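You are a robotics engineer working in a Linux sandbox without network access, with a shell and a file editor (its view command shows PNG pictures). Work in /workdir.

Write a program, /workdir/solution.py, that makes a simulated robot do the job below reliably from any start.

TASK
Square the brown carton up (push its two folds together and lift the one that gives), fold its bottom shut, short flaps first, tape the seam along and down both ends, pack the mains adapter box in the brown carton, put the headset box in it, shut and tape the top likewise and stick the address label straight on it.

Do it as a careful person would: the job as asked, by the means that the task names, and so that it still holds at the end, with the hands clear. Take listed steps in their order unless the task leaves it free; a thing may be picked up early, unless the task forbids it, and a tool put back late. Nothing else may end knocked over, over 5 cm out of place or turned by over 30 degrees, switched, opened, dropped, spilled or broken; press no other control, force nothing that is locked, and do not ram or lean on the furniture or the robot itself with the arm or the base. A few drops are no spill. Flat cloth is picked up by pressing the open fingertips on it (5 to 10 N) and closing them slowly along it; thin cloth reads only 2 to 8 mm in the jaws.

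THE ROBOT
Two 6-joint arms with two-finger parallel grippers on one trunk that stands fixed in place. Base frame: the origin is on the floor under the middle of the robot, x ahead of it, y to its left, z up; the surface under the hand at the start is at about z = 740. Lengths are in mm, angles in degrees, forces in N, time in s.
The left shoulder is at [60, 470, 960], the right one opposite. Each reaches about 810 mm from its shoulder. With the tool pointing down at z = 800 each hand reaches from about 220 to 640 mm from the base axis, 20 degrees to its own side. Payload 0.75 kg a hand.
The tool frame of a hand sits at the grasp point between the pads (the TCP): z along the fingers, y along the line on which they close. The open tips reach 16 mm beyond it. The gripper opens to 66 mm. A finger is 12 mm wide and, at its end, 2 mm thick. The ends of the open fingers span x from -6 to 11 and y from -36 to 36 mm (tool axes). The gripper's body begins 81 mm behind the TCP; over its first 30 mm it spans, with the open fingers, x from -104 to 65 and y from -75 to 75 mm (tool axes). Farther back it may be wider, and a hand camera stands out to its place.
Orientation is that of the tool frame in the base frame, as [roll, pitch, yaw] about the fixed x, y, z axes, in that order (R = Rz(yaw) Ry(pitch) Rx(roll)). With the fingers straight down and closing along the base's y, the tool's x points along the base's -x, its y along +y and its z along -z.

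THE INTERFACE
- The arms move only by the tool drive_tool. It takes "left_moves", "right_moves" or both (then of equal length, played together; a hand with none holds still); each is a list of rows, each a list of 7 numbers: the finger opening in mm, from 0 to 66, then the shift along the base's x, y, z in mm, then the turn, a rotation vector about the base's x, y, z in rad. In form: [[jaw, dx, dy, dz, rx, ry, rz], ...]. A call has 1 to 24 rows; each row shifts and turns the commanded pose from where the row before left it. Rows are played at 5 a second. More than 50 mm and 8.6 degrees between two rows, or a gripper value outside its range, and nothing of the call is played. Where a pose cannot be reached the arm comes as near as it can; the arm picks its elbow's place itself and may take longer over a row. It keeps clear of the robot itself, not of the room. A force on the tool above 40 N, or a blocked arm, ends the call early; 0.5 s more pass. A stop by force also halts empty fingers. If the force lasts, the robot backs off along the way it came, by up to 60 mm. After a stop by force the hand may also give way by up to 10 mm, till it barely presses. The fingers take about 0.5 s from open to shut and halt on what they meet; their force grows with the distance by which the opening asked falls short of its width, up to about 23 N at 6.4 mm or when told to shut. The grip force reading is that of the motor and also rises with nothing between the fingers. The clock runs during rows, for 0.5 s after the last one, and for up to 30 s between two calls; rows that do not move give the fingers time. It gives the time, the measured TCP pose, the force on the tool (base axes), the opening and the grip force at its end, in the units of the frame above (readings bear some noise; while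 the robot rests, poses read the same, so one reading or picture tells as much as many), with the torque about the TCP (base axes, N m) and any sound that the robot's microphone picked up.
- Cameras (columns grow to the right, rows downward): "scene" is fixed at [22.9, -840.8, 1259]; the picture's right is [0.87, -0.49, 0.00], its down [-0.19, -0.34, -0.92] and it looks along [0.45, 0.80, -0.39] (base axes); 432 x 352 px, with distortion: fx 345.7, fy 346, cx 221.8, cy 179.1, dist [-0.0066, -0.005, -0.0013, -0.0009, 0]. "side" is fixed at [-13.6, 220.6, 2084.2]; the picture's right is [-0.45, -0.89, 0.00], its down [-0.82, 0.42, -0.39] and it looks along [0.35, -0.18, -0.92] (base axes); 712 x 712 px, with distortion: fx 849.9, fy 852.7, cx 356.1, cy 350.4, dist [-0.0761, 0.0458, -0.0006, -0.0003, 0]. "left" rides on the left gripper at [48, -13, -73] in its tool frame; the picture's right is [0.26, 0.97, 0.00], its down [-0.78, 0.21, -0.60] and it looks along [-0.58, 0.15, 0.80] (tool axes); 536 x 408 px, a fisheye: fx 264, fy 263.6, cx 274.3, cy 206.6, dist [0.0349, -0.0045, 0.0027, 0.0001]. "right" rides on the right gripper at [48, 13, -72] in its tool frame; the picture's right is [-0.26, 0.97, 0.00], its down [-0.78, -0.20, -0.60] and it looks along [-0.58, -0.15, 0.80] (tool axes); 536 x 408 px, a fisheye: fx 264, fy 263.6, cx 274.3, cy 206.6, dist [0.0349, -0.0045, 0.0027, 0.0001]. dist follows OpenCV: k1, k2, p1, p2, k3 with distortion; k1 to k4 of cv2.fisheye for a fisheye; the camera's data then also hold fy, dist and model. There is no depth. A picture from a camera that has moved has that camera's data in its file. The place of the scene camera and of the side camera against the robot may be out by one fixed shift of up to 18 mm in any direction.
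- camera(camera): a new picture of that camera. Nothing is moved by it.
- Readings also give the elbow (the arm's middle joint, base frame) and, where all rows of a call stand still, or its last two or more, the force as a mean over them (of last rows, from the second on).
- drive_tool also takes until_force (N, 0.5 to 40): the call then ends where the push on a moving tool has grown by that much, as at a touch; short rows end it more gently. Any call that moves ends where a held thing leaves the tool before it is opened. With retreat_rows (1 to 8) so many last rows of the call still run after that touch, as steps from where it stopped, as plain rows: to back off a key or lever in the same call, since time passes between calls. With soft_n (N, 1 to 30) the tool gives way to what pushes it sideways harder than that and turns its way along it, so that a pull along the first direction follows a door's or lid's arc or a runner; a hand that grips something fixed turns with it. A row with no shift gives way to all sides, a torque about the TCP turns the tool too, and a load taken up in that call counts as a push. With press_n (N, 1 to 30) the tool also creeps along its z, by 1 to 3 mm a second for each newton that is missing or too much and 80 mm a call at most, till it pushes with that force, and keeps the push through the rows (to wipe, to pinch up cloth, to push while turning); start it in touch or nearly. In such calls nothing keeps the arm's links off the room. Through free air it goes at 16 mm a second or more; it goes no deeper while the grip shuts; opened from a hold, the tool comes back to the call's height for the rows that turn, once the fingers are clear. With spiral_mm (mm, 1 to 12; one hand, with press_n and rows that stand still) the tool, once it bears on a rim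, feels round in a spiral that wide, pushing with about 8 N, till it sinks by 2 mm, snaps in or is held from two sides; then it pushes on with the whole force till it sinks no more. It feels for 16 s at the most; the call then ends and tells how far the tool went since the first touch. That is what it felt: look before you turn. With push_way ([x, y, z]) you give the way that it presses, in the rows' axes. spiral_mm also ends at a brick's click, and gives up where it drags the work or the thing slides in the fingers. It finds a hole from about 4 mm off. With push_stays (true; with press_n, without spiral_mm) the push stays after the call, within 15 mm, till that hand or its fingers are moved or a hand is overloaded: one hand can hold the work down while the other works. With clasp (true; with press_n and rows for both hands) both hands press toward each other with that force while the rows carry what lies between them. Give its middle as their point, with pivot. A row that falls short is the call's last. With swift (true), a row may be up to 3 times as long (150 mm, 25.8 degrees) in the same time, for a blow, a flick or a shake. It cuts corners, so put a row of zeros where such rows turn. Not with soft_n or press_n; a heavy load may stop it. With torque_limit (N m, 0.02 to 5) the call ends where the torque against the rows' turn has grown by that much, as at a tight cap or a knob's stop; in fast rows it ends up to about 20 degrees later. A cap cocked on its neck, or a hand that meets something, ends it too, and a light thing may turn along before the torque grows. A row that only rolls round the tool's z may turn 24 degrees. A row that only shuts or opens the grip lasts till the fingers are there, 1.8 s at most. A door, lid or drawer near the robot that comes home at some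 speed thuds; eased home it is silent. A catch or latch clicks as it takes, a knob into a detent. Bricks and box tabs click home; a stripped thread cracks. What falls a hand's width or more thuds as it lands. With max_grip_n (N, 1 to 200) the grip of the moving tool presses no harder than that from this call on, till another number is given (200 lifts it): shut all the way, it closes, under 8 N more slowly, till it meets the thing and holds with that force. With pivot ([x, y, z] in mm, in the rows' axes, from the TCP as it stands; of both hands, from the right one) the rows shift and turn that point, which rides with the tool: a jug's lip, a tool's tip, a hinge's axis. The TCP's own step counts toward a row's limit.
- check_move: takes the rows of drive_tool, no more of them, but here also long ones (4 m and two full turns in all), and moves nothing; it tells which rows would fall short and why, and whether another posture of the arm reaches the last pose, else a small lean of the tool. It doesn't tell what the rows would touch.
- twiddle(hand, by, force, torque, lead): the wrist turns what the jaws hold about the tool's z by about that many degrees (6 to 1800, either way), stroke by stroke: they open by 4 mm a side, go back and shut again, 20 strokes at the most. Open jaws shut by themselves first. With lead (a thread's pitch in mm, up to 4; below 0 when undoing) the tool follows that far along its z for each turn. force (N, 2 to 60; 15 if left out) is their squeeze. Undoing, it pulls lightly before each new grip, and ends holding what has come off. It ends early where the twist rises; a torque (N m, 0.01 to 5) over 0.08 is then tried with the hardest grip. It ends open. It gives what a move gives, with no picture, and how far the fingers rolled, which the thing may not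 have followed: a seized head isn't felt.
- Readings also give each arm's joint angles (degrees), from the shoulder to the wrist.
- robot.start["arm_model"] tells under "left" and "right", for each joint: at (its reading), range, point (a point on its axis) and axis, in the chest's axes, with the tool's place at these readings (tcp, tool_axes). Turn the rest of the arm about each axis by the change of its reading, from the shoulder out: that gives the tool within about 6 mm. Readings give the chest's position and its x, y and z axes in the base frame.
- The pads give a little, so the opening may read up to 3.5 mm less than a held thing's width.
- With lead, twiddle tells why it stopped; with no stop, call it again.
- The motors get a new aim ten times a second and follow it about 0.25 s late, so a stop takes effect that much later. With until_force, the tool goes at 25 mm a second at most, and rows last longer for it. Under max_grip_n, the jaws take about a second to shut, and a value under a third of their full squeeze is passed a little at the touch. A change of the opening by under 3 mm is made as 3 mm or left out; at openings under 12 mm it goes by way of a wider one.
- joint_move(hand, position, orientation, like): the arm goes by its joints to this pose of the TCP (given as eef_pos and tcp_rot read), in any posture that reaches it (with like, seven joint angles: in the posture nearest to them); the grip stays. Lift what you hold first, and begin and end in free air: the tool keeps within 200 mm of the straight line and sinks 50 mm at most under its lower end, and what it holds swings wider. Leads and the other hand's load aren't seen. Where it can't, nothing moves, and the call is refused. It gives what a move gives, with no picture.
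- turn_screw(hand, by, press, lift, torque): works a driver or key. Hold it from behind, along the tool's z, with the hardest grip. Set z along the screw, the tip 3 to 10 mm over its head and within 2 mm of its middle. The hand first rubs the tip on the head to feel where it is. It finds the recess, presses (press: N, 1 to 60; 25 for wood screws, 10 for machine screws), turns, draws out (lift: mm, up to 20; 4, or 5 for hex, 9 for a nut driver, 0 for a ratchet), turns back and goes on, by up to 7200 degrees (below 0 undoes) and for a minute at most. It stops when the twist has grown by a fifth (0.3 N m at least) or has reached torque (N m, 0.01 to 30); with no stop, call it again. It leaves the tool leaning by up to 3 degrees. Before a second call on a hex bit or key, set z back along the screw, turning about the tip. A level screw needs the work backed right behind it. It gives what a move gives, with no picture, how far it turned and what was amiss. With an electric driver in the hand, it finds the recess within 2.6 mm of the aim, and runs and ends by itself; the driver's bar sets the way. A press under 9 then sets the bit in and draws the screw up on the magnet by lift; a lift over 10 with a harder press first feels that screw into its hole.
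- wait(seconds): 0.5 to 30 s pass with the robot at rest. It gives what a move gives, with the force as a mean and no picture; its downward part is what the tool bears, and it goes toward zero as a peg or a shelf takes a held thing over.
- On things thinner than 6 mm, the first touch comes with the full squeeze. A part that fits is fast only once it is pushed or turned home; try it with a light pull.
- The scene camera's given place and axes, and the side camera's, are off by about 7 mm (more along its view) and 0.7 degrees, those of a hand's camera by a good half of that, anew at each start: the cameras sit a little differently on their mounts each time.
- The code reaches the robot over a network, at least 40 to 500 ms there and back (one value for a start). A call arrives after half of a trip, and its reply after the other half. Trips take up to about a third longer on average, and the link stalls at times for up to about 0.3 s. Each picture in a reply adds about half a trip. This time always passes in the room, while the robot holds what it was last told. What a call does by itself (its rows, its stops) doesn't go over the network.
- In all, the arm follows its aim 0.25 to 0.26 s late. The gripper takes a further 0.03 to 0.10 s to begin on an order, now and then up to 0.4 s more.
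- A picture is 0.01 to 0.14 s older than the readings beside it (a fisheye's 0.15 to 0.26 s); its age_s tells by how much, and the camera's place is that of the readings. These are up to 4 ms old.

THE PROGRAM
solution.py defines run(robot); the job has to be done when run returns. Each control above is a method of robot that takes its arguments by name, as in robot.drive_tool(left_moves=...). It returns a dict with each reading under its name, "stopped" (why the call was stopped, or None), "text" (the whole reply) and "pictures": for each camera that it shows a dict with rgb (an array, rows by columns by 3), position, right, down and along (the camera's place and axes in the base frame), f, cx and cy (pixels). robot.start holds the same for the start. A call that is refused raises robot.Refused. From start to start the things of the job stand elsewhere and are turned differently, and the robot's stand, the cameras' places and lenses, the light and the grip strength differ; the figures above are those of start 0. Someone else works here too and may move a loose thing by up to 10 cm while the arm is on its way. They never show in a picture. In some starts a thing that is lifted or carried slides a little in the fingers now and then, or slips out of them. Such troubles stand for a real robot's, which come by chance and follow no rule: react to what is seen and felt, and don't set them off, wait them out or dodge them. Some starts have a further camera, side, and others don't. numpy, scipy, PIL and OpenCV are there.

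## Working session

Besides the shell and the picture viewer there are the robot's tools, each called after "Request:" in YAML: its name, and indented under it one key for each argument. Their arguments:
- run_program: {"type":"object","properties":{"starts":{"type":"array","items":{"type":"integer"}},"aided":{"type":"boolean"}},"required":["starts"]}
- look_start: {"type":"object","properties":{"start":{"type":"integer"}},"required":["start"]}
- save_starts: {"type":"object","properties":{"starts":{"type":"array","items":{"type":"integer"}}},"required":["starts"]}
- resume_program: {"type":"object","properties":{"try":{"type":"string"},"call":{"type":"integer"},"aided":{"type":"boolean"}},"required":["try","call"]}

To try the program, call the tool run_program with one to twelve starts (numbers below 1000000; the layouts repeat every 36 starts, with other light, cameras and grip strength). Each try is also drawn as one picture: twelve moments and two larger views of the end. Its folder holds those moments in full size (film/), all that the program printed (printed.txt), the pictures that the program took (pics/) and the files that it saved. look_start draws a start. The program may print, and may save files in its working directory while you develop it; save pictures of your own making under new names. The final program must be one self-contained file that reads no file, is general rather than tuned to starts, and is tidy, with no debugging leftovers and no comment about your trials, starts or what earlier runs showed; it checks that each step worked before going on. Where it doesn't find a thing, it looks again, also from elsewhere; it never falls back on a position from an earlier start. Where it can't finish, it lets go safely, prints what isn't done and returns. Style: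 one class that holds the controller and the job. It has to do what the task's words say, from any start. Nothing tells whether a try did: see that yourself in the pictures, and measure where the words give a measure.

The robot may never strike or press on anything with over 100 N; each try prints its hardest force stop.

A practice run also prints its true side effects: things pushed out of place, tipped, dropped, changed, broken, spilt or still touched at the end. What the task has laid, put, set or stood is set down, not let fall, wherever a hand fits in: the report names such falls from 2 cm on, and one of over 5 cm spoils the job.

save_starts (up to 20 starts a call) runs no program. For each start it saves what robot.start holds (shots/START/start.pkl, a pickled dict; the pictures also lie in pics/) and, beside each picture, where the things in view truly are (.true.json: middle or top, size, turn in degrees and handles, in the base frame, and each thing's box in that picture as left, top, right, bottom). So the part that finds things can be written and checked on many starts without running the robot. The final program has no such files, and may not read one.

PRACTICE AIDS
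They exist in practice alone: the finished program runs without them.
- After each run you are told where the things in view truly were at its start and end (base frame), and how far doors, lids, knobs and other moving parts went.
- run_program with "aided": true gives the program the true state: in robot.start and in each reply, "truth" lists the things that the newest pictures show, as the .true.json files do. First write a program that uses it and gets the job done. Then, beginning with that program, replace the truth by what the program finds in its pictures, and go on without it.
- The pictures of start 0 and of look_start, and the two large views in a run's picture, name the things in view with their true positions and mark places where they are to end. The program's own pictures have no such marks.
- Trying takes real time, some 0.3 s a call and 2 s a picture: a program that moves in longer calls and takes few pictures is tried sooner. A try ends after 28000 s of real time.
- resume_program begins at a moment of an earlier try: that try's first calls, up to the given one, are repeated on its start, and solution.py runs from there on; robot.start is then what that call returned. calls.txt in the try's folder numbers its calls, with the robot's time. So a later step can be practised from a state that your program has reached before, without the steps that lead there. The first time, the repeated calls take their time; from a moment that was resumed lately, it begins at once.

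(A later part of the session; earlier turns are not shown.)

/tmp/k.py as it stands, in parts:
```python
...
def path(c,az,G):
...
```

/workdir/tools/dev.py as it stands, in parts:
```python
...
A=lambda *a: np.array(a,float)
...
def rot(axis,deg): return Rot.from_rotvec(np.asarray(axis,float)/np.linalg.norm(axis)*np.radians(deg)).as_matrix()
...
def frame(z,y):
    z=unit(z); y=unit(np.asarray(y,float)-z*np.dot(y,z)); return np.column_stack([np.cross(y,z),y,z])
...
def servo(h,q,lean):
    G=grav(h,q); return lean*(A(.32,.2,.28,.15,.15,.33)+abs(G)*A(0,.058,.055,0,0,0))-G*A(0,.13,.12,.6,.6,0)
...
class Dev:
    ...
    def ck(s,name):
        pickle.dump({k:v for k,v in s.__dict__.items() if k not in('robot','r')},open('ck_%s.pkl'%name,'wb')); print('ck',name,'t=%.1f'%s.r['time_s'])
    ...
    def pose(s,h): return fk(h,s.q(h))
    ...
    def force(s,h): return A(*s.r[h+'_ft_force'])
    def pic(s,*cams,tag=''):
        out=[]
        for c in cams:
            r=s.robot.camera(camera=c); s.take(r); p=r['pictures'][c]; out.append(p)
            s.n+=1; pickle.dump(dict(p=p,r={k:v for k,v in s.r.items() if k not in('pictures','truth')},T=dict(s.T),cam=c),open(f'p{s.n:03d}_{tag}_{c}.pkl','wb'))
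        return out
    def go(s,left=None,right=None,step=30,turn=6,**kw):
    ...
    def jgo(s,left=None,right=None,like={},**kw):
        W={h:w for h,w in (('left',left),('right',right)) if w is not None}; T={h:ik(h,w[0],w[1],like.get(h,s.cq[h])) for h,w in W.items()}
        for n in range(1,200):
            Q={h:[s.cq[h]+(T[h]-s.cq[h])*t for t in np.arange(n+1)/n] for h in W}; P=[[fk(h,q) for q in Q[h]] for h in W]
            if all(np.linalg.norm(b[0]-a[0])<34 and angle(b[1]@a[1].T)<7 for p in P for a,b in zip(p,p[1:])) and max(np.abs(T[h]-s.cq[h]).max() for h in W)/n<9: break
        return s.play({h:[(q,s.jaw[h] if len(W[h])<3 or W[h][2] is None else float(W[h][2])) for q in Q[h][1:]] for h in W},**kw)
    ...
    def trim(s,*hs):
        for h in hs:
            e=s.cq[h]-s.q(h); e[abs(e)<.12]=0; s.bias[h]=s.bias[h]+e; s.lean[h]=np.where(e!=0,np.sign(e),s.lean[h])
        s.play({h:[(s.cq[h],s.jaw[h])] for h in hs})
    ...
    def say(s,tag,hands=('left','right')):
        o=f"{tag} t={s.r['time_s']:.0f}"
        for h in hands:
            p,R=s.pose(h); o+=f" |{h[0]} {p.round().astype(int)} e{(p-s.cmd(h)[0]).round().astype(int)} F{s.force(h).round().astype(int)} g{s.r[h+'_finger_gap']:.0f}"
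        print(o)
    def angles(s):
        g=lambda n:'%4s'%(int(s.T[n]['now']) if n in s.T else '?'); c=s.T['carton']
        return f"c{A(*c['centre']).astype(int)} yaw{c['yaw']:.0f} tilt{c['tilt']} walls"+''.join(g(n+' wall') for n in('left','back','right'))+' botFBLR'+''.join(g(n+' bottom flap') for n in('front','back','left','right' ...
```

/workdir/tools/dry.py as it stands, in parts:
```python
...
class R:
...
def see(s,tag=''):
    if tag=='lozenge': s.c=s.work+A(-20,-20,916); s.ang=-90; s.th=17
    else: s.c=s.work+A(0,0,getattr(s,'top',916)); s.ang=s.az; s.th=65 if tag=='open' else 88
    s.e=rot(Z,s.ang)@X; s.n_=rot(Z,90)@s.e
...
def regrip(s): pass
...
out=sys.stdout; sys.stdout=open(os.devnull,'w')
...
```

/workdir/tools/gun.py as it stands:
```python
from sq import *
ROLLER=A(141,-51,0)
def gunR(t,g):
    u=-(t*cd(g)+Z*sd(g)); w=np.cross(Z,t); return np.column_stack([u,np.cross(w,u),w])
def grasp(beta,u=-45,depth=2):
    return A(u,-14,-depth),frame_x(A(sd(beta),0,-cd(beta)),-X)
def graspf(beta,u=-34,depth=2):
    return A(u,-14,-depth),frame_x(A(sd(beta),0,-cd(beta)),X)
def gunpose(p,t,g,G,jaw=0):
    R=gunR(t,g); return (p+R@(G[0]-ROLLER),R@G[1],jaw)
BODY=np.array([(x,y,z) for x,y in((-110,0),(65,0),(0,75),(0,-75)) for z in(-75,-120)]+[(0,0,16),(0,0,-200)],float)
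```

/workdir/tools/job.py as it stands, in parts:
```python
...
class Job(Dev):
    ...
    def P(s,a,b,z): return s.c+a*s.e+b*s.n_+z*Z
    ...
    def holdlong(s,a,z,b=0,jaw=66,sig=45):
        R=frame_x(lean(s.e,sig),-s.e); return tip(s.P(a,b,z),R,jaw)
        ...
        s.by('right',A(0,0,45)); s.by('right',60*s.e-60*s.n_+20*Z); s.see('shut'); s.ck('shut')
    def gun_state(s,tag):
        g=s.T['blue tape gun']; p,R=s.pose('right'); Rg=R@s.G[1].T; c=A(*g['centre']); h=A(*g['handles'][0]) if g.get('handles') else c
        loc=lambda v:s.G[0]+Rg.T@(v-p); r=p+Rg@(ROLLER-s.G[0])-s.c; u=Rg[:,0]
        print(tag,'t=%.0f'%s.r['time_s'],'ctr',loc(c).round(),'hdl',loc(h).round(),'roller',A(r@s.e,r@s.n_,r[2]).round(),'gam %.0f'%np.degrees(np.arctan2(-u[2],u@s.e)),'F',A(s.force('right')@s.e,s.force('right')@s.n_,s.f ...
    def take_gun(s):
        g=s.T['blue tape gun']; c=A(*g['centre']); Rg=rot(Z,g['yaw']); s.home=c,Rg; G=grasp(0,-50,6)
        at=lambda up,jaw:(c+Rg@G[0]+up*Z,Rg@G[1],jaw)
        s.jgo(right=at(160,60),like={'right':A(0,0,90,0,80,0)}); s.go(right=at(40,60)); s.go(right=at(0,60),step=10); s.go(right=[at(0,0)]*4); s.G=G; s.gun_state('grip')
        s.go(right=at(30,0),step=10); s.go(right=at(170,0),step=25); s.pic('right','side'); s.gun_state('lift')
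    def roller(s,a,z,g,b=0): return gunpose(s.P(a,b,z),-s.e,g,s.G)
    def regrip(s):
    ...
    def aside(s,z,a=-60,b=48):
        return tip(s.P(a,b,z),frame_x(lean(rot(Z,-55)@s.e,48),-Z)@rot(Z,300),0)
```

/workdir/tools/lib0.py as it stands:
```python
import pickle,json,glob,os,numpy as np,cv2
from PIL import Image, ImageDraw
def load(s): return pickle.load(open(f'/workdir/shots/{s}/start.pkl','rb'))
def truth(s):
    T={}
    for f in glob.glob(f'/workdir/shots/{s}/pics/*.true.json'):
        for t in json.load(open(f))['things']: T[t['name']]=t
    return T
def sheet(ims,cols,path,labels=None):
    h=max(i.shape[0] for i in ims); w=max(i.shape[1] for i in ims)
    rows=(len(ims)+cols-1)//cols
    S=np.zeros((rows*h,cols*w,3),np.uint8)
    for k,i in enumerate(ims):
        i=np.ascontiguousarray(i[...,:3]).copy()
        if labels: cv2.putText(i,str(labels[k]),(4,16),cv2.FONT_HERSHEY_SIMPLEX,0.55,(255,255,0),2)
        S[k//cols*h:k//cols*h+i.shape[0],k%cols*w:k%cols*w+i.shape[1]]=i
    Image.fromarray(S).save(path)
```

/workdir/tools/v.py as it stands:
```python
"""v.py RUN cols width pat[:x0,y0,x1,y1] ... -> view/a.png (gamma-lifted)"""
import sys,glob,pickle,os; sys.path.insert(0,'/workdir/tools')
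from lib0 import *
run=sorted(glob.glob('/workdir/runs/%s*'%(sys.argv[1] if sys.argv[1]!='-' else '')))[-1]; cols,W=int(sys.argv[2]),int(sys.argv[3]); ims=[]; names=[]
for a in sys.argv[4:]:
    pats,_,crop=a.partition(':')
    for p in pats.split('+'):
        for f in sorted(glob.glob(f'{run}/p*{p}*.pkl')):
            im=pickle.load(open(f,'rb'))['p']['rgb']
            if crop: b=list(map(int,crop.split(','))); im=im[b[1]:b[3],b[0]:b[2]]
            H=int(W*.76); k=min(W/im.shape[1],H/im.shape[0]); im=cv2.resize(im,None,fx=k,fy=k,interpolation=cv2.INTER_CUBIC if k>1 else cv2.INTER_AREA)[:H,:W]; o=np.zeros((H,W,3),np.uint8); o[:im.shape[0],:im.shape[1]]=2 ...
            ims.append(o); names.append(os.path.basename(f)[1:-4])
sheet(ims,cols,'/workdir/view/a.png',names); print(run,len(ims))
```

Request:
resume_program:
  try: "051_start17"
  call: 36
  aided: true

```text
start 17: the program ran to its end; ended at 104 s after 36 calls; force stops 0; side effects: mo carton left is still touched; mo carton back bottom is still touched; mo gun is still touched; picture: runs/053_start17/film.png
truly, at the start (base frame, mm): brown carton middle [366.0, 0.0, 742.0], turned -90.0 degrees; mains adapter box middle [370.0, 208.0, 758.0], turned -178.0 degrees; brown carton inside top [321.0, 0.0, 818.0], turned -90.0 degrees; headset box middle [370.0, 327.0, 756.0], turned 116.0 degrees; address label middle [481.0, 255.0, 815.0], turned -90.0 degrees; brown carton front bottom flap middle [277.0, 0.0, 742.0], turned to 0.0 degrees (shut 90.0, open 0.0); brown carton left bottom flap middle [281.0, 35.0, 748.0], turned to 0.0 degrees (shut 90.0, open 0.0); brown carton left wall middle [366.0, 35.0, 748.0], turned to 2.0 degrees (shut 90.0, open 0.0); brown carton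 back bottom flap middle [277.0, -150.0, 751.0], turned to 0.0 degrees (shut 90.0, open 0.0); brown carton back wall middle [366.0, -150.0, 751.0], turned to 178.0 degrees (shut 90.0, open 0.0); brown carton left top flap middle [451.0, 35.0, 748.0], turned to 0.0 degrees (shut 90.0, open 0.0); brown carton front top flap middle [455.0, 0.0, 742.0], turned to 0.0 degrees (shut 90.0, open 0.0); brown carton back top flap middle [455.0, -150.0, 751.0], turned to 0.0 degrees (shut 90.0, open 0.0); label feeder middle [507.0, 255.0, 777.0], turned -90.0 degrees; blue tape gun middle [400.0, -411.0, 769.0], turned 10.0 degrees
truly, at the end (base frame, mm): mains adapter box middle [370.0, 208.0, 758.0], turned -178.0 degrees; brown carton inside top [321.0, 0.0, 818.0], turned -90.0 degrees; headset box middle [370.0, 327.0, 756.0], turned 116.0 degrees; address label middle [481.0, 255.0, 815.0], turned -90.0 degrees; brown carton front bottom flap middle [277.0, 0.0, 742.0], turned to 0.1 degrees (shut 90.0, open 0.0); blue tape gun middle [476.0, -249.0, 865.0], turned -174.0 degrees; brown carton left bottom flap middle [281.0, 35.0, 748.0], turned to 0.0 degrees (shut 90.0, open 0.0); brown carton left wall middle [366.0, 35.0, 748.0], turned to 2.0 degrees (shut 90.0, open 0.0); brown carton back bottom flap middle [277.0, -150.0, 750.0], turned to 0.4 degrees (shut 90.0, open 0.0); brown carton back wall middle [366.0, -150.0, 751.0], turned to 178.0 degrees (shut 90.0, open 0.0); brown carton front top flap middle [455.0, 0.0, 742.0], turned to 0.1 degrees (shut 90.0, open 0.0); brown carton left top flap middle [451.0, 35.0, 748.0], turned to 0.0 degrees (shut 90.0, open 0.0); brown carton back top flap middle [455.0, -150.0, 751.0], turned to 0.4 degrees (shut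 90.0, open 0.0); leaflet middle [755.0, -75.0, 873.0], turned -90.0 degrees; label feeder middle [507.0, 255.0, 777.0], turned -90.0 degrees
truly, parts that move: brown carton front bottom flap turns from 90 (shut) to 0 (open) degrees: 0 at the start, 0 to 0.1 on the way, 0.1 at the end; brown carton left bottom flap turns from 90 (shut) to 0 (open) degrees: 0 at the start, 0 to 0 on the way, 0 at the end; brown carton left wall turns from 90 (shut) to 0 (open) degrees: 2 at the start, 2 to 2 on the way, 2 at the end; brown carton back bottom flap turns from 90 (shut) to 0 (open) degrees: 0 at the start, 0 to 0.5 on the way, 0.4 at the end; brown carton back wall turns from 90 (shut) to 0 (open) degrees: 178 at the start, 178 to 178 on the way, 178 at the end; brown carton left top flap turns from 90 (shut) to 0 (open) degrees: 0 at the start, 0 to 0 on the way, 0 at the end; brown carton front top flap turns from 90 (shut) to 0 (open) degrees: 0 at the start, 0 to 0.1 on the way, 0.1 at the end; brown carton back top flap turns from 90 (shut) to 0 (open) degrees: 0 at the start, 0 to 0.5 on the way, 0.4 at the end
dn80 t=57 ctr [-9.  1. 11.] hdl [-94. -14. -28.] roller [ 61.   4. -14.] gam 80 F [0. 2. 5.] M0.10 g21.8
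mv80 t=61 ctr [-9.  1. 13.] hdl [-93. -14. -30.] roller [  6.  -4. -18.] gam 79 F [ 2.  1. -2.] M-0.11 g21.8
up80 t=64 ctr [-10.   2.  13.] hdl [-93. -14. -31.] roller [-12.  -5.  31.] gam 80 F [ -1.   1. -10.] M0.17 g21.8
dn50 t=70 ctr [-10.   3.  13.] hdl [-94. -13. -29.] roller [ 59.  -2. -12.] gam 50 F [-0.  1.  2.] M0.07 g21.8
mv50 t=73 ctr [-10.   3.  14.] hdl [-94. -13. -29.] roller [  1.  -3. -11.] gam 50 F [ 5. -7. -0.] M-0.05 g21.8
up50 t=76 ctr [-10.   3.  13.] hdl [-93. -13. -28.] roller [-11.  -6.  31.] gam 50 F [ -0.   1. -10.] M0.25 g21.8
dn115 t=83 ctr [-9. -0. 11.] hdl [-92. -14. -32.] roller [ 62.  -3. -13.] gam 115 F [1. 1. 1.] M0.21 g21.8
mv115 t=86 ctr [-8. -0. 12.] hdl [-92. -15. -32.] roller [  1.  -3. -13.] gam 115 F [ 5.  7. -6.] M0.11 g21.8
up115 t=90 ctr [-8.  0. 12.] hdl [-91. -14. -32.] roller [-10.  -6.  31.] gam 115 F [  0.   0. -10.] M-0.07 g21.8
dn132 t=97 ctr [-10.  -0.  11.] hdl [-91. -14. -35.] roller [62.  0. -5.] gam 133 F [-2. -2.  7.] M0.13 g21.8
mv132 t=100 ctr [-12.   1.  15.] hdl [-87. -14. -43.] roller [  6.  -2. -12.] gam 131 F [ 7.  6. -4.] M-0.09 g21.8
up132 t=103 ctr [-13.   1.  14.] hdl [-88. -14. -43.] roller [-11.  -5.  31.] gam 132 F [ 5.  7. -7.] M-0.17 g21.8
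```

```bash
cd /workdir; python3 tools/v.py 053 4 380 mv*_side:60,230,360,460 mv*_left:130,60,430,288 up*_side:60,230,360,460
```

```text
/workdir/runs/053_start17 12
```

View /workdir/view/a.png

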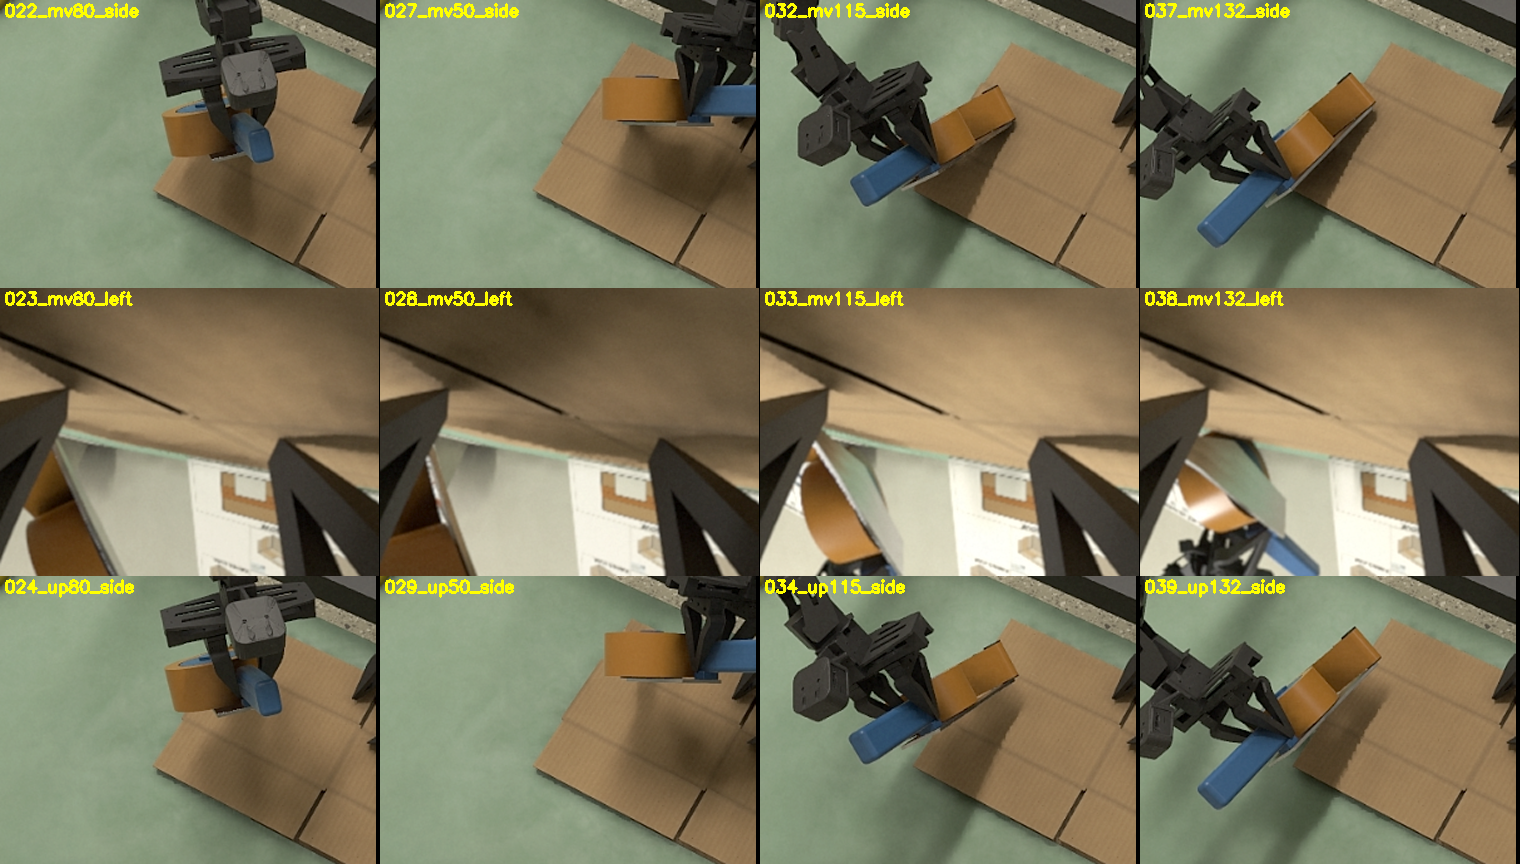

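```bash
cd /workdir; python3 - <<'E'
s=open('tools/job.py').read()
a=s.index("    def gun_state"); b=s.index("    def take_gun")
s=s[:a]+'''    def gun_true(s):
        g=s.T['blue tape gun']; p,R=s.pose('right'); c=A(*g['centre']); d=c-A(*g['handles'][0])
        return c,frame(d,R@s.G[1][1])@frame(A(95,15,0),Y).T
    def gun_state(s,tag):
        if 'blue tape gun' not in s.T: return
        c,Rg=s.gun_true(); p,R=s.pose('right'); r=c+Rg@ROLLER-s.c; u=Rg[:,0]; F=s.force('right'); G=Rg.T@(p-c)
        print(tag,'t=%.0f'%s.r['time_s'],'roller',A(r@s.e,r@s.n_,r[2]).round().astype(int),'gam %.0f'%np.degrees(np.arctan2(-u[2],u@s.e)),'lean %.0f'%np.degrees(np.arcsin(Rg[2,2]*-1)*-1),'G',G.round().astype(int),'b%.0f'%np.degrees(np.arcsin(u@R[:,2])),'F',A(F@s.e,F@s.n_,F[2]).round().astype(int),'M%.2f'%(A(*s.r['right_torque'])@s.n_),'g%.1f'%s.r['right_finger_gap'])
'''+s[b:]
s=s.replace("    def roller(s,a,z,g,b=0): return gunpose(s.P(a,b,z),-s.e,g,s.G)","""    def roller(s,a,z,g,b=0,ln=0):
        c=s.P(a,b,z); p,R,j=gunpose(c,-s.e,g,s.G); L=rot(s.e,ln); return c+L@(p-c),L@R,j""")
open('tools/job.py','w').write(s)
E
cat > solution.py <<'E'
import sys; sys.path.insert(0,'/workdir/tools')
from job import *
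def run(robot):
    d=Job(robot,load=('051','laid')); r=d.roller
    def st(t,*c): d.pic('side',*c,tag=t); d.gun_state(t)
    st('0')
    for g,ln,z in((80,-2,2),(80,-4,-8),(50,-3,-4),(115,-3,-4),(134,-3,-4)):
        d.go(right=[r(0,40,80),r(60,40,g,0,ln)]); d.go(right=r(60,z,g,-8,ln),step=8); st('dn%d'%g)
        d.go(right=r(0,z,g,-8,ln),step=6); st('mv%d'%g); d.go(right=r(-10,40,g,0,ln),step=10)
E
python3 tools/dry.py 390
```

```text
390 right [  0.   0.  87. -72.  21. -65.] [ 73.  39. 118.  68.  70.  57.]
```

Request:
resume_program:
  try: "051_start17"
  call: 36
  aided: true

```text
start 17: the program ran to its end; ended at 107 s after 31 calls; force stops 0; side effects: mo carton left is still touched; mo carton back bottom is still touched; mo gun is still touched; picture: runs/054_start17/film.png
truly, at the start (base frame, mm): brown carton middle [366.0, 0.0, 742.0], turned -90.0 degrees; mains adapter box middle [370.0, 208.0, 758.0], turned -178.0 degrees; brown carton inside top [321.0, 0.0, 818.0], turned -90.0 degrees; headset box middle [370.0, 327.0, 756.0], turned 116.0 degrees; address label middle [481.0, 255.0, 815.0], turned -90.0 degrees; brown carton front bottom flap middle [277.0, 0.0, 742.0], turned to 0.0 degrees (shut 90.0, open 0.0); brown carton left bottom flap middle [281.0, 35.0, 748.0], turned to 0.0 degrees (shut 90.0, open 0.0); brown carton left wall middle [366.0, 35.0, 748.0], turned to 2.0 degrees (shut 90.0, open 0.0); brown carton back bottom flap middle [277.0, -150.0, 751.0], turned to 0.0 degrees (shut 90.0, open 0.0); brown carton back wall middle [366.0, -150.0, 751.0], turned to 178.0 degrees (shut 90.0, open 0.0); brown carton left top flap middle [451.0, 35.0, 748.0], turned to 0.0 degrees (shut 90.0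, open 0.0); brown carton front top flap middle [455.0, 0.0, 742.0], turned to 0.0 degrees (shut 90.0, open 0.0); brown carton back top flap middle [455.0, -150.0, 751.0], turned to 0.0 degrees (shut 90.0, open 0.0); label feeder middle [507.0, 255.0, 777.0], turned -90.0 degrees; blue tape gun middle [400.0, -411.0, 769.0], turned 10.0 degrees
truly, at the end (base frame, mm): mains adapter box middle [370.0, 208.0, 758.0], turned -178.0 degrees; brown carton inside top [321.0, 0.0, 818.0], turned -90.0 degrees; headset box middle [370.0, 327.0, 756.0], turned 116.0 degrees; address label middle [481.0, 255.0, 815.0], turned -90.0 degrees; brown carton front bottom flap middle [277.0, 0.0, 742.0], turned to 0.1 degrees (shut 90.0, open 0.0); blue tape gun middle [475.0, -254.0, 858.0], turned -178.0 degrees; brown carton left bottom flap middle [281.0, 35.0, 748.0], turned to 0.0 degrees (shut 90.0, open 0.0); brown carton left wall middle [366.0, 35.0, 748.0], turned to 2.0 degrees (shut 90.0, open 0.0); brown carton back bottom flap middle [277.0, -150.0, 750.0], turned to 0.4 degrees (shut 90.0, open 0.0); brown carton back wall middle [366.0, -150.0, 751.0], turned to 178.0 degrees (shut 90.0, open 0.0); brown carton front top flap middle [455.0, 0.0, 742.0], turned to 0.1 degrees (shut 90.0, open 0.0); brown carton left top flap middle [451.0, 35.0, 748.0], turned to 0.0 degrees (shut 90.0, open 0.0); brown carton back top flap middle [455.0, -150.0, 751.0], turned to 0.4 degrees (shut 90.0, open 0.0); leaflet middle [755.0, -75.0, 873.0], turned -90.0 degrees; label feeder middle [507.0, 255.0, 777.0], turned -90.0 degrees; burnt heater middle [456.0, -669.0, 783.0], turned -90.0 degrees
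truly, parts that move: brown carton front bottom flap turns from 90 (shut) to 0 (open) degrees: 0 at the start, 0 to 0.1 on the way, 0.1 at the end; brown carton left bottom flap turns from 90 (shut) to 0 (open) degrees: 0 at the start, 0 to 0 on the way, 0 at the end; brown carton left wall turns from 90 (shut) to 0 (open) degrees: 2 at the start, 2 to 2 on the way, 2 at the end; brown carton back bottom flap turns from 90 (shut) to 0 (open) degrees: 0 at the start, 0 to 0.5 on the way, 0.4 at the end; brown carton back wall turns from 90 (shut) to 0 (open) degrees: 178 at the start, 178 to 178 on the way, 178 at the end; brown carton left top flap turns from 90 (shut) to 0 (open) degrees: 0 at the start, 0 to 0 on the way, 0 at the end; brown carton front top flap turns from 90 (shut) to 0 (open) degrees: 0 at the start, 0 to 0.1 on the way, 0.1 at the end; brown carton back top flap turns from 90 (shut) to 0 (open) degrees: 0 at the start, 0 to 0.4 on the way, 0.4 at the end
0 t=53 roller [-26  -1  11] gam 80 lean 2 G [-40 -14  -1] b46 F [ 2 -4 10] M-0.06 g21.8
dn80 t=58 roller [ 59 -22  13] gam 81 lean 8 G [-37 -13   1] b44 F [0 2 9] M0.19 g21.8
mv80 t=61 roller [  2 -26  13] gam 80 lean 8 G [-39 -14   0] b43 F [1 1 4] M0.06 g21.8
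dn80 t=67 roller [ 57 -26  13] gam 81 lean 13 G [-36 -13   2] b39 F [ 0  3 12] M0.33 g21.8
mv80 t=71 roller [ -1 -72  16] gam 80 lean 26 G [-34 -14   3] b28 F [1 2 0] M0.11 g21.8
dn50 t=77 roller [ 51 -75  18] gam 48 lean 21 G [-32 -15   2] b27 F [1 0 4] M-0.07 g21.8
mv50 t=81 roller [ -6 -76  17] gam 48 lean 20 G [-33 -16   1] b27 F [ 4 -5  2] M-0.27 g21.8
dn115 t=89 roller [ 71 -79  15] gam 116 lean 26 G [-32 -13   5] b26 F [1 1 2] M0.29 g21.8
mv115 t=92 roller [ 10 -79  15] gam 116 lean 26 G [-34 -13   5] b26 F [ 6  6 -5] M0.14 g21.8
dn134 t=101 roller [ 77 -79  24] gam 136 lean 22 G [-32 -13   6] b23 F [0 1 9] M0.25 g21.8
mv134 t=104 roller [  32 -100   28] gam 135 lean 27 G [-29 -14   6] b15 F [ 7  6 -1] M0.04 g21.8
```

```bash
cd /workdir; grep -n " 151\.\| 152\.\| 150\." runs/047_start17/calls.txt; python3 - <<'E'
s=open('tools/job.py').read()
a=s.index("    def take_gun"); b=s.index("    def roller")
s=s[:a]+'''    def take_gun(s):
        g=s.T.get('blue tape gun',{'centre':[400,-411,769],'yaw':10}); c=A(*g['centre']); Rg=rot(Z,g['yaw']); s.home=c,Rg; G=graspf(8,-38,2)
        at=lambda up,jaw:(c+Rg@G[0]+up*Z,rot(Z,7)@Rg@G[1],jaw)
        s.jgo(right=at(160,50),like={'right':A(0,0,90,0,80,170)}); s.go(right=at(40,50)); s.go(right=at(0,50),step=10); s.go(right=[at(0,0)]*4)
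        s.go(right=at(30,0),step=10); s.go(right=at(220,0),step=25); s.G=graspf(51,-40,0)
'''+s[b:]
open('tools/job.py','w').write(s)
E
cat > solution.py <<'E'
import sys; sys.path.insert(0,'/workdir/tools')
from job import *
def run(robot):
    d=Job(robot,load=('047','shut')); d.see('shut'); r=lambda a,z,g:d.roller(a,z,g,0,2)
    def st(t,*c): d.pic('side',*c,tag=t); d.gun_state(t)
    d.go(left=d.holdlong(-45,-34)); d.take_gun()
    d.jgo(right=r(200,20,85),like={'right':A(50,0,120,0,40,0)}); d.regrip(); d.go(right=r(160,-50,95)); st('0'); d.ck('up')
    d.go(right=r(125,-50,95),step=8); st('a'); d.go(right=r(108,-50,95),step=6); st('b')
    d.go(right=r(108,-20,95),step=6); st('c'); d.go(right=r(108,8,95),step=6); st('d','left'); d.go(right=r(100,20,90),step=6); st('e','left')
    d.go(right=r(80,10,85),step=6); st('f','left'); d.go(right=r(40,4,80),step=6); st('g','left'); print(d.angles()); d.ck('top')
E
AZ=-54 python3 tools/dry.py 400
```

```text
80:80 151.1 s drive_tool
81:81 151.4 s camera
82:82 151.9 s camera
400 left [ 59.  27.  95. -17.  13.  20.] [ 59.  27.  95. -17.  13.  20.]
400 right [  6. -13.  75. -23.  20. -95.] [ 52.  27. 136.  34.  83. 169.]
```

Request:
resume_program:
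  try: "047_start17"
  call: 80
  aided: true

```text
start 17: the program ran to its end; ended at 204 s after 34 calls; force stops 0; side effects: mo carton back bottom is still touched; mo carton front bottom is still touched; mo gun is still touched; picture: runs/055_start17/film.png
truly, at the start (base frame, mm): brown carton middle [366.0, 0.0, 742.0], turned -90.0 degrees; mains adapter box middle [370.0, 208.0, 758.0], turned -178.0 degrees; brown carton inside top [321.0, 0.0, 818.0], turned -90.0 degrees; headset box middle [370.0, 327.0, 756.0], turned 116.0 degrees; address label middle [481.0, 255.0, 815.0], turned -90.0 degrees; brown carton front bottom flap middle [277.0, 0.0, 742.0], turned to 0.0 degrees (shut 90.0, open 0.0); brown carton left bottom flap middle [281.0, 35.0, 748.0], turned to 0.0 degrees (shut 90.0, open 0.0); brown carton left wall middle [366.0, 35.0, 748.0], turned to 2.0 degrees (shut 90.0, open 0.0); brown carton back bottom flap middle [277.0, -150.0, 751.0], turned to 0.0 degrees (shut 90.0, open 0.0); brown carton back wall middle [366.0, -150.0, 751.0], turned to 178.0 degrees (shut 90.0, open 0.0); brown carton left top flap middle [451.0, 35.0, 748.0], turned to 0.0 degrees (shut 90.0, open 0.0); brown carton front top flap middle [455.0, 0.0, 742.0], turned to 0.0 degrees (shut 90.0, open 0.0); brown carton back top flap middle [455.0, -150.0, 751.0], turned to 0.0 degrees (shut 90.0, open 0.0); label feeder middle [507.0, 255.0, 777.0], turned -90.0 degrees; blue tape gun middle [400.0, -411.0, 769.0], turned 10.0 degrees
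truly, at the end (base frame, mm): brown carton middle [331.0, -110.0, 866.0], turned -55.0 degrees; mains adapter box middle [367.0, 221.0, 758.0], turned -178.0 degrees; brown carton inside top [394.0, -66.0, 911.0], turned -55.0 degrees; headset box middle [370.0, 327.0, 756.0], turned 116.0 degrees; address label middle [481.0, 255.0, 815.0], turned -90.0 degrees; brown carton front bottom flap middle [362.0, -88.0, 917.0], turned to 90.3 degrees (shut 90.0, open 0.0); brown carton left bottom flap middle [351.0, -2.0, 913.0], turned to 90.0 degrees (shut 90.0, open 0.0); brown carton back bottom flap middle [422.0, -39.0, 917.0], turned to 90.3 degrees (shut 90.0, open 0.0); blue tape gun middle [458.0, -159.0, 1073.0], turned -52.0 degrees; brown carton right bottom flap middle [433.0, -124.0, 913.0], turned to 90.0 degrees (shut 90.0, open 0.0); brown carton left wall middle [328.0, 28.0, 866.0], turned to 92.1 degrees (shut 90.0, open 0.0); brown carton back wall middle [453.0, -17.0, 866.0], turned to 87.9 degrees (shut 90.0, open 0.0); brown carton right wall middle [456.0, -155.0, 866.0], turned to 92.1 degrees (shut 90.0, open 0.0); brown carton left top flap middle [328.0, 28.0, 781.0], turned to 0.0 degrees (shut 90.0, open 0.0); brown carton front top flap middle [332.0, -109.0, 778.0], turned to 1.8 degrees (shut 90.0, open 0.0); brown carton back top flap middle [453.0, -17.0, 778.0], turned to 0.9 degrees (shut 90.0, open 0.0)
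truly, parts that move: brown carton front bottom flap turns from 90 (shut) to 0 (open) degrees: 0 at the start, 0 to 90.3 on the way, 90.3 at the end; brown carton left bottom flap turns from 90 (shut) to 0 (open) degrees: 0 at the start, 0 to 90 on the way, 90 at the end; brown carton left wall turns from 90 (shut) to 0 (open) degrees: 2 at the start, 2 to 92.4 on the way, 92.1 at the end; brown carton back bottom flap turns from 90 (shut) to 0 (open) degrees: 0 at the start, 0 to 90.3 on the way, 90.3 at the end; brown carton back wall turns from 90 (shut) to 0 (open) degrees: 178 at the start, 87.6 to 178 on the way, 87.9 at the end; brown carton left top flap turns from 90 (shut) to 0 (open) degrees: 0 at the start, 0 to 0 on the way, 0 at the end; brown carton front top flap turns from 90 (shut) to 0 (open) degrees: 0 at the start, -2.8 to 1.8 on the way, 1.8 at the end; brown carton back top flap turns from 90 (shut) to 0 (open) degrees: 0 at the start, 0 to 5.7 on the way, 0.9 at the end
shut c[ 342 -121  866] yaw-54 tilt90 walls  92  87  92 botFBLR  90  90  90  90 top   0   2   0   0
G [-38.6 -10.4   3.1] beta 42
0 t=184 roller [158  -7 -63] gam 96 lean -1 G [-42 -10   2] b42 F [ 1  3 -2] M0.12 g21.8
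ck up t=183.5
a t=186 roller [128  -7 -63] gam 95 lean -0 G [-42 -11   1] b41 F [ 5 10 -4] M-0.04 g21.8
b t=188 roller [128  -5 -64] gam 93 lean -1 G [-42 -11   1] b42 F [ 7  9 -3] M-0.49 g21.8
c t=190 roller [129  -5 -38] gam 92 lean -1 G [-42 -11   1] b42 F [  5   1 -10] M-0.65 g21.8
d t=193 roller [129  -3  -9] gam 92 lean -1 G [-42 -10   1] b42 F [ 4  1 -9] M-0.44 g21.8
  ! {'heard': 'rip'}
e t=196 roller [123  -1   8] gam 87 lean -2 G [-42  -9   0] b43 F [ 5  2 -7] M-0.45 g21.8
f t=199 roller [125   1   7] gam 78 lean -2 G [-42 -10   1] b42 F [7 2 4] M-0.87 g22.6
g t=203 roller [109   1   7] gam 67 lean -2 G [-41 -10   0] b41 F [ 9 -6 -4] M-1.19 g24.2
c[ 331 -110  866] yaw-55 tilt90 walls  92  87  92 botFBLR  90  90  90  90 top   1   0   0   0
ck top t=202.9
```

```bash
cd /workdir; python3 tools/v.py 055 4 380 b_side+d_side+e_side+g_side:100,260,400,490 d_left+e_left+f_left+g_left:130,40,430,268
```

```text
/workdir/runs/055_start17 8
```

View /workdir/view/a.png

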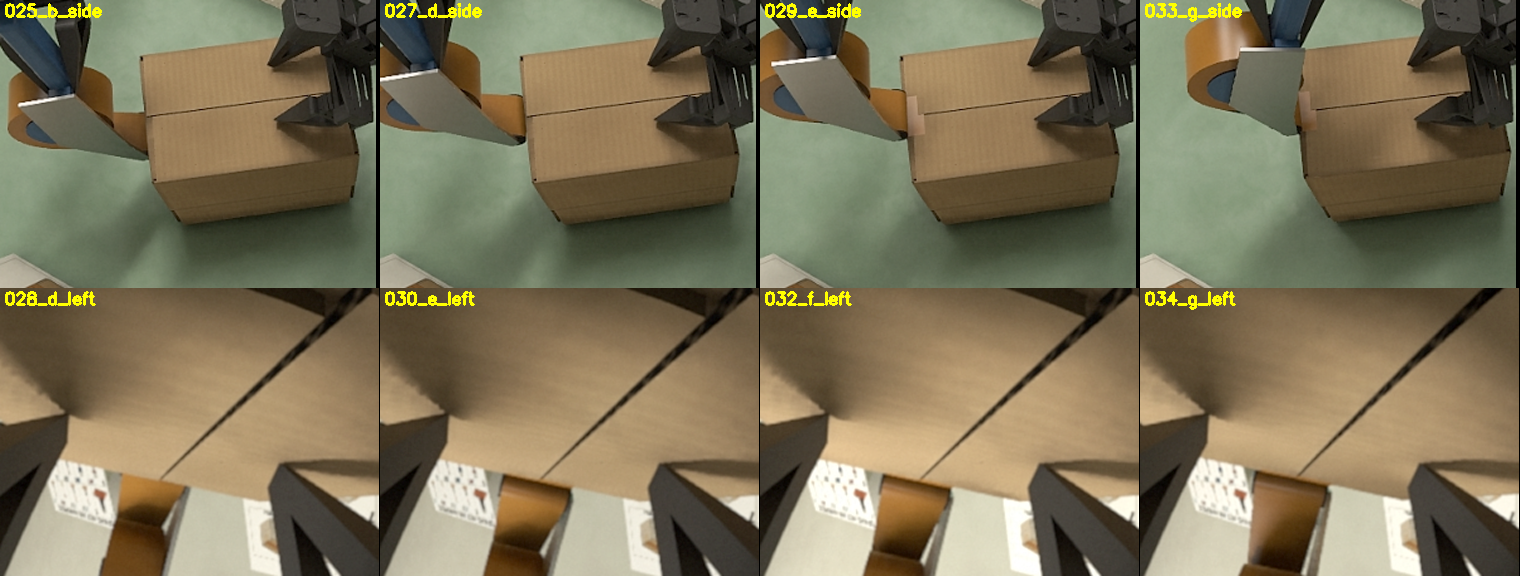

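```bash
cd /workdir; grep -n " 202\.\| 183\." runs/055_start17/calls.txt; cat > solution.py <<'E'
import sys; sys.path.insert(0,'/workdir/tools')
from job import *
def run(robot):
    d=Job(robot,load=('055','top')); r=lambda a,z,g:d.roller(a,z,g,0,2)
    def st(t,*c): d.pic('side',*c,tag=t); d.gun_state(t)
    d.go(right=r(110,10,85),step=8); d.see('back'); d.go(right=[r(112,40,85),r(95,40,80)],step=8); st('a'); d.go(right=r(90,8,80),step=6); st('b')
    d.go(right=r(50,8,80),step=6); st('c'); d.go(right=r(15,0,85),step=6); st('d','left'); print(d.angles()); d.ck('mid')
    d.go(left=[d.holdlong(-45,10),d.holdlong(-80,50,30)]); st('e'); print(d.angles()); d.jgo(left=d.aside(50)); d.go(left=[d.aside(10),d.aside(-32)],step=10); d.say('aside'); d.ck('aside')
    d.go(right=r(-40,4,80),step=8); st('f'); d.go(right=r(-95,4,70),step=8); st('g'); print(d.angles()); d.ck('end')
E
AZ=-54 python3 tools/dry.py 400
```

```text
95:95 183.5 s drive_tool
96:96 183.9 s camera
112:112 202.9 s drive_tool
400 right [ 35.  -2.  73. -48.  34.  -1.] [75. 18. 98. -3. 62. 44.]
400 left [ 38.  14.  69. -13.  17. -37.] [59. 39. 98. 54. 67. 17.]
  near {('run', 9): (20, 'rail', 'nose')}
```

Request:
resume_program:
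  try: "055_start17"
  call: 112
  aided: true

```text
start 17: the program ran to its end; ended at 234 s after 20 calls; force stops 0; side effects: mo carton back bottom is still touched; mo gun is still touched; picture: runs/056_start17/film.png
truly, at the start (base frame, mm): brown carton middle [366.0, 0.0, 742.0], turned -90.0 degrees; mains adapter box middle [370.0, 208.0, 758.0], turned -178.0 degrees; brown carton inside top [321.0, 0.0, 818.0], turned -90.0 degrees; headset box middle [370.0, 327.0, 756.0], turned 116.0 degrees; address label middle [481.0, 255.0, 815.0], turned -90.0 degrees; brown carton front bottom flap middle [277.0, 0.0, 742.0], turned to 0.0 degrees (shut 90.0, open 0.0); brown carton left bottom flap middle [281.0, 35.0, 748.0], turned to 0.0 degrees (shut 90.0, open 0.0); brown carton left wall middle [366.0, 35.0, 748.0], turned to 2.0 degrees (shut 90.0, open 0.0); brown carton back bottom flap middle [277.0, -150.0, 751.0], turned to 0.0 degrees (shut 90.0, open 0.0); brown carton back wall middle [366.0, -150.0, 751.0], turned to 178.0 degrees (shut 90.0, open 0.0); brown carton left top flap middle [451.0, 35.0, 748.0], turned to 0.0 degrees (shut 90.0, open 0.0); brown carton front top flap middle [455.0, 0.0, 742.0], turned to 0.0 degrees (shut 90.0, open 0.0); brown carton back top flap middle [455.0, -150.0, 751.0], turned to 0.0 degrees (shut 90.0, open 0.0); label feeder middle [507.0, 255.0, 777.0], turned -90.0 degrees; blue tape gun middle [400.0, -411.0, 769.0], turned 10.0 degrees
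truly, at the end (base frame, mm): brown carton middle [297.0, -172.0, 864.0], turned -54.0 degrees; mains adapter box middle [367.0, 221.0, 758.0], turned -178.0 degrees; brown carton inside top [360.0, -126.0, 908.0], turned -54.0 degrees; headset box middle [370.0, 327.0, 756.0], turned 116.0 degrees; address label middle [481.0, 255.0, 815.0], turned -90.0 degrees; blue tape gun middle [323.0, -7.0, 1074.0], turned -122.0 degrees; brown carton back bottom flap middle [456.0, -63.0, 912.0], turned to -91.4 degrees (shut 90.0, open 0.0); brown carton back wall middle [425.0, -86.0, 863.0], turned to 92.4 degrees (shut 90.0, open 0.0); brown carton left bottom flap middle [317.0, -70.0, 911.0], turned to 88.9 degrees (shut 90.0, open 0.0); brown carton left wall middle [295.0, -39.0, 863.0], turned to 87.6 degrees (shut 90.0, open 0.0); brown carton back top flap middle [435.0, -79.0, 776.0], turned to -20.3 degrees (shut 90.0, open 0.0); brown carton front bottom flap middle [324.0, -152.0, 934.0], turned to 58.5 degrees (shut 90.0, open 0.0); brown carton left top flap middle [294.0, -39.0, 778.0], turned to -0.2 degrees (shut 90.0, open 0.0); brown carton right bottom flap middle [406.0, -187.0, 913.0], turned to 86.2 degrees (shut 90.0, open 0.0); brown carton right wall middle [427.0, -219.0, 863.0], turned to 87.6 degrees (shut 90.0, open 0.0); brown carton front top flap middle [305.0, -166.0, 777.0], turned to 16.3 degrees (shut 90.0, open 0.0)
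truly, parts that move: brown carton front bottom flap turns from 90 (shut) to 0 (open) degrees: 0 at the start, 0 to 90.3 on the way, 58.5 at the end; brown carton left bottom flap turns from 90 (shut) to 0 (open) degrees: 0 at the start, 0 to 90 on the way, 88.9 at the end; brown carton left wall turns from 90 (shut) to 0 (open) degrees: 2 at the start, 2 to 92.4 on the way, 87.6 at the end; brown carton back bottom flap turns from 90 (shut) to 0 (open) degrees: 0 at the start, -91.4 to 90.3 on the way, -91.4 at the end; brown carton back wall turns from 90 (shut) to 0 (open) degrees: 178 at the start, 87.6 to 178 on the way, 92.4 at the end; brown carton left top flap turns from 90 (shut) to 0 (open) degrees: 0 at the start, -2.9 to 0 on the way, -0.2 at the end; brown carton front top flap turns from 90 (shut) to 0 (open) degrees: 0 at the start, 0 to 19.5 on the way, 16.3 at the end; brown carton back top flap turns from 90 (shut) to 0 (open) degrees: 0 at the start, -20.8 to 2.8 on the way, -20.3 at the end
back c[ 342 -120  866] yaw-54 tilt90 walls  92  87  92 botFBLR  90  90  90  90 top   0   2   0   0
a t=210 roller [ 91 -92  60] gam 79 lean 30 G [-32 -11   5] b10 F [ 2 -9 -8] M0.14 g21.8
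b t=213 roller [ 89 -93  28] gam 79 lean 30 G [-32 -11   5] b10 F [1 0 0] M0.14 g21.8
c t=215 roller [ 47 -92  28] gam 80 lean 30 G [-32 -11   5] b11 F [ 3 -8 -7] M0.13 g21.8
d t=218 roller [ 18 -93  21] gam 84 lean 30 G [-33 -12   5] b10 F [1 2 3] M-0.07 g21.8
c[ 342 -120  866] yaw-54 tilt90 walls  92  87  92 botFBLR  90  90  90  90 top   0   2   0   0
ck mid t=217.6
e t=221 roller [ 15 -96  23] gam 85 lean 32 G [-33 -12   5] b9 F [ 0  1 -1] M0.04 g21.8
c[ 342 -115  866] yaw-55 tilt90 walls  89  90  89 botFBLR  51  51  87  87 top   1   1   0   0
aside t=226 |l [464  37 940] e[50 25 43] F[13  5 25] g12 |r [ 417 -110 1088] e[ -1   1 -10] F[-2 -3  0] g22
ck aside t=226.5
f t=229 roller [ -46 -109   36] gam 81 lean 36 G [-32 -12   4] b4 F [ 6 -9 -6] M0.10 g21.8
g t=233 roller [-109 -111   34] gam 71 lean 34 G [-32 -12   3] b4 F [  7 -10  -8] M0.32 g21.8
c[ 297 -172  864] yaw-54 tilt91 walls  87  92  87 botFBLR  58 -91  88  86 top  16 -20   0   0
ck end t=232.8
```

```bash
cd /workdir; python3 tools/v.py 056 4 380 a_side+b_side+c_side+d_side+e_side+f_side+g_side:130,260,430,490 d_left
```

```text
/workdir/runs/056_start17 8
```

View /workdir/view/a.png

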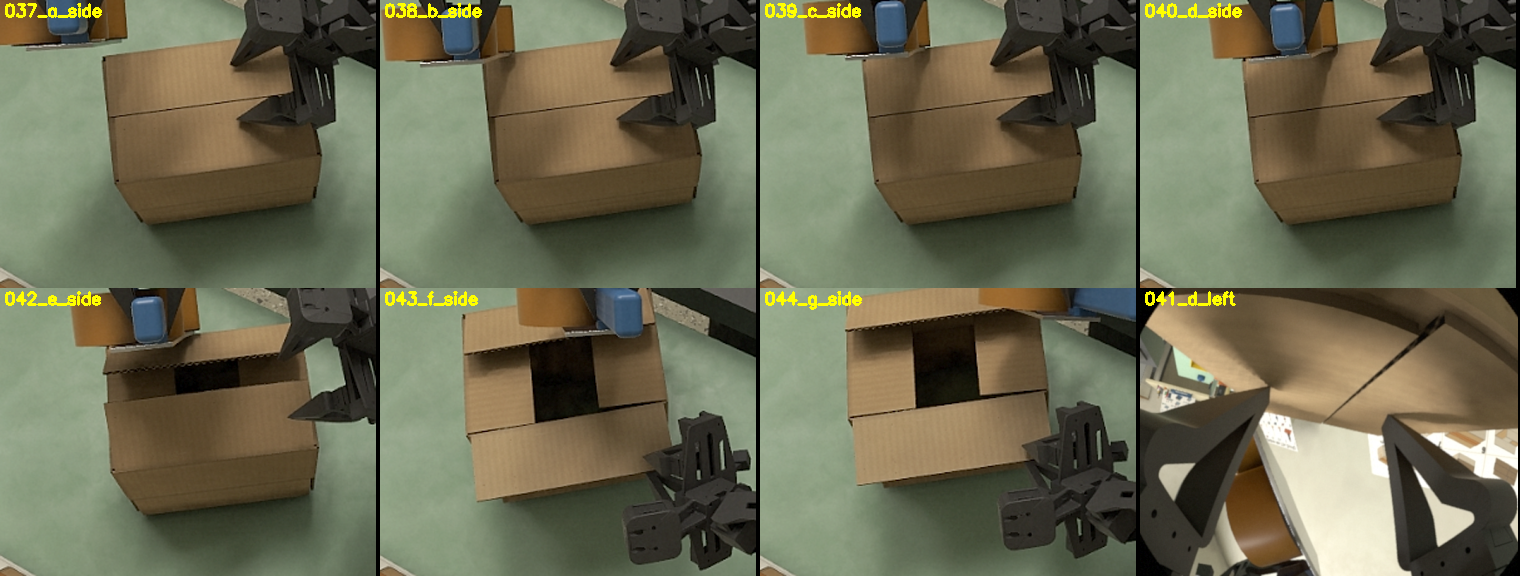

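```bash
cd /workdir; python3 tools/v.py 056 2 600 back_side:80,220,380,448 back_scene:150,60,432,274; python3 - <<'E'
import pickle,numpy as np
np.set_printoptions(precision=1,suppress=True,linewidth=200)
f=open('/workdir/runs/056_start17/servo.log','rb')
for i in range(3):
    d=pickle.load(f)
    for h,v in d.items(): print(h,*v)
d=pickle.load(open('/workdir/runs/056_start17/p035_back_side.pkl','rb')); print(d['T']['blue tape gun'],d['r']['right_eef_pos'],d['r']['right_finger_gap'])
E
```

```text
/workdir/runs/056_start17 2
right [35.  -2.2 97.4 -3.4 34.5 -0.9] [34.7 -3.6 96.5 -3.2 34.  -1.2] [34.5 -1.2 97.3 -2.5 35.  -1.8] [ 0.3  0.7 -9.4] [ 0.2 -0.1 -0.1]
right [ 42.1  -2.   91.3 -16.2  41.7   9.4] [ 42.4  -2.2  90.1 -16.5  41.5   9.8] [ 42.3  -1.2  91.2 -16.   42.1   9.6] [-5.8 -6.8 -8.4] [ 0.3 -0.1  0.1]
right [ 42.9  -1.6  97.  -19.4  36.2  13.6] [ 43.3  -1.9  97.  -19.7  35.7  13.9] [ 42.6  -1.   97.  -18.5  36.4  12.9] [ 0.8 -0.7  0.1] [0.1 0.1 0.1]
{'name': 'blue tape gun', 'centre': [475.0, -207.0, 1069.0], 'size': [307.0, 125.0, 58.0], 'yaw': -138.0, 'tilt': 59, 'foot_top_z': [919.0, 1219.0], 'handles': [[501.0, -160.0, 1148.0]]} [478.1, -183.6, 1102.9] 21.8
```

View /workdir/view/a.png

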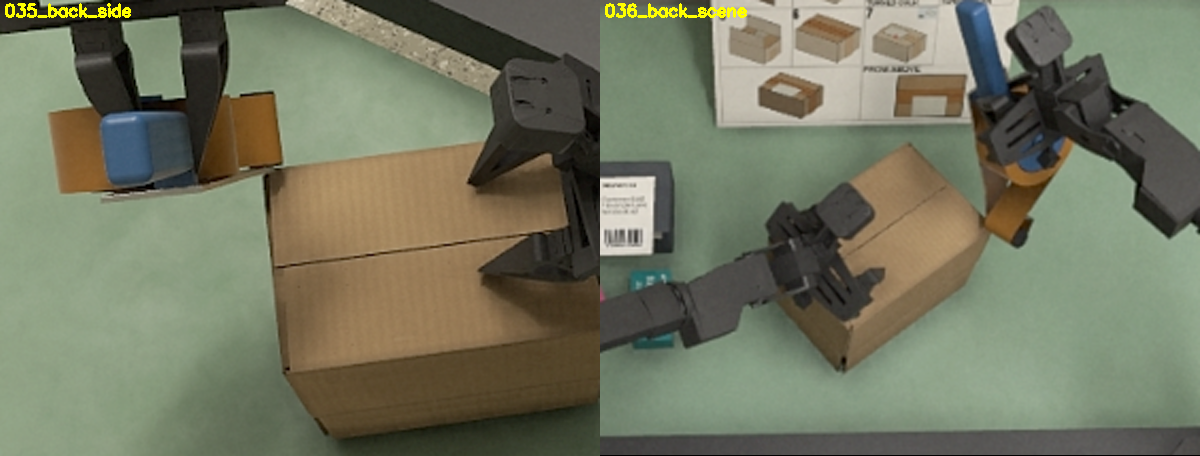

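```bash
cd /workdir
python3 - <<'E'
s=open('tools/job.py').read()
s=s.replace("s.go(right=at(220,0),step=25); s.G=graspf(51,-40,0)","s.go(right=at(220,0),step=25); s.go(right=[at(220,0)]*8,max_grip_n=14); s.go(right=[at(220,0)]*4,max_grip_n=200); s.G=graspf(51,-40,0)")
open('tools/job.py','w').write(s)
E
cat > solution.py <<'E'
import sys; sys.path.insert(0,'/workdir/tools')
from job import *
def run(robot):
    d=Job(robot,load=('047','shut')); d.see('shut'); r=lambda a,z,g:d.roller(a,z,g,6,2)
    def st(t,*c): d.pic('side',*c,tag=t); d.gun_state(t)
    d.go(left=d.holdlong(-60,-34)); d.take_gun()
    d.jgo(right=r(200,20,85),like={'right':A(50,0,120,0,40,0)}); d.regrip(); d.go(right=[r(160,-60,90),r(150,-50,90)]); d.trim('right'); st('0'); d.ck('up')
    d.go(right=r(105,-50,90),step=6); st('b')
    d.go(right=r(105,0,90),step=6); st('c'); d.go(right=r(106,18,90),step=5); st('d'); d.go(right=r(90,18,88),step=5); st('e')
    d.go(right=r(75,3,85),step=6); st('f','left'); d.go(right=r(30,3,80),step=6); st('g','left'); print(d.angles()); d.ck('top')
E
AZ=-54 python3 tools/dry.py 400
```

```text
400 left [ 60.  25.  99. -20.  12.  24.] [ 60.  25.  99. -20.  12.  24.]
400 right [  6. -13.  75. -23.  20. -95.] [ 53.  27. 136.  34.  83. 169.]
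```

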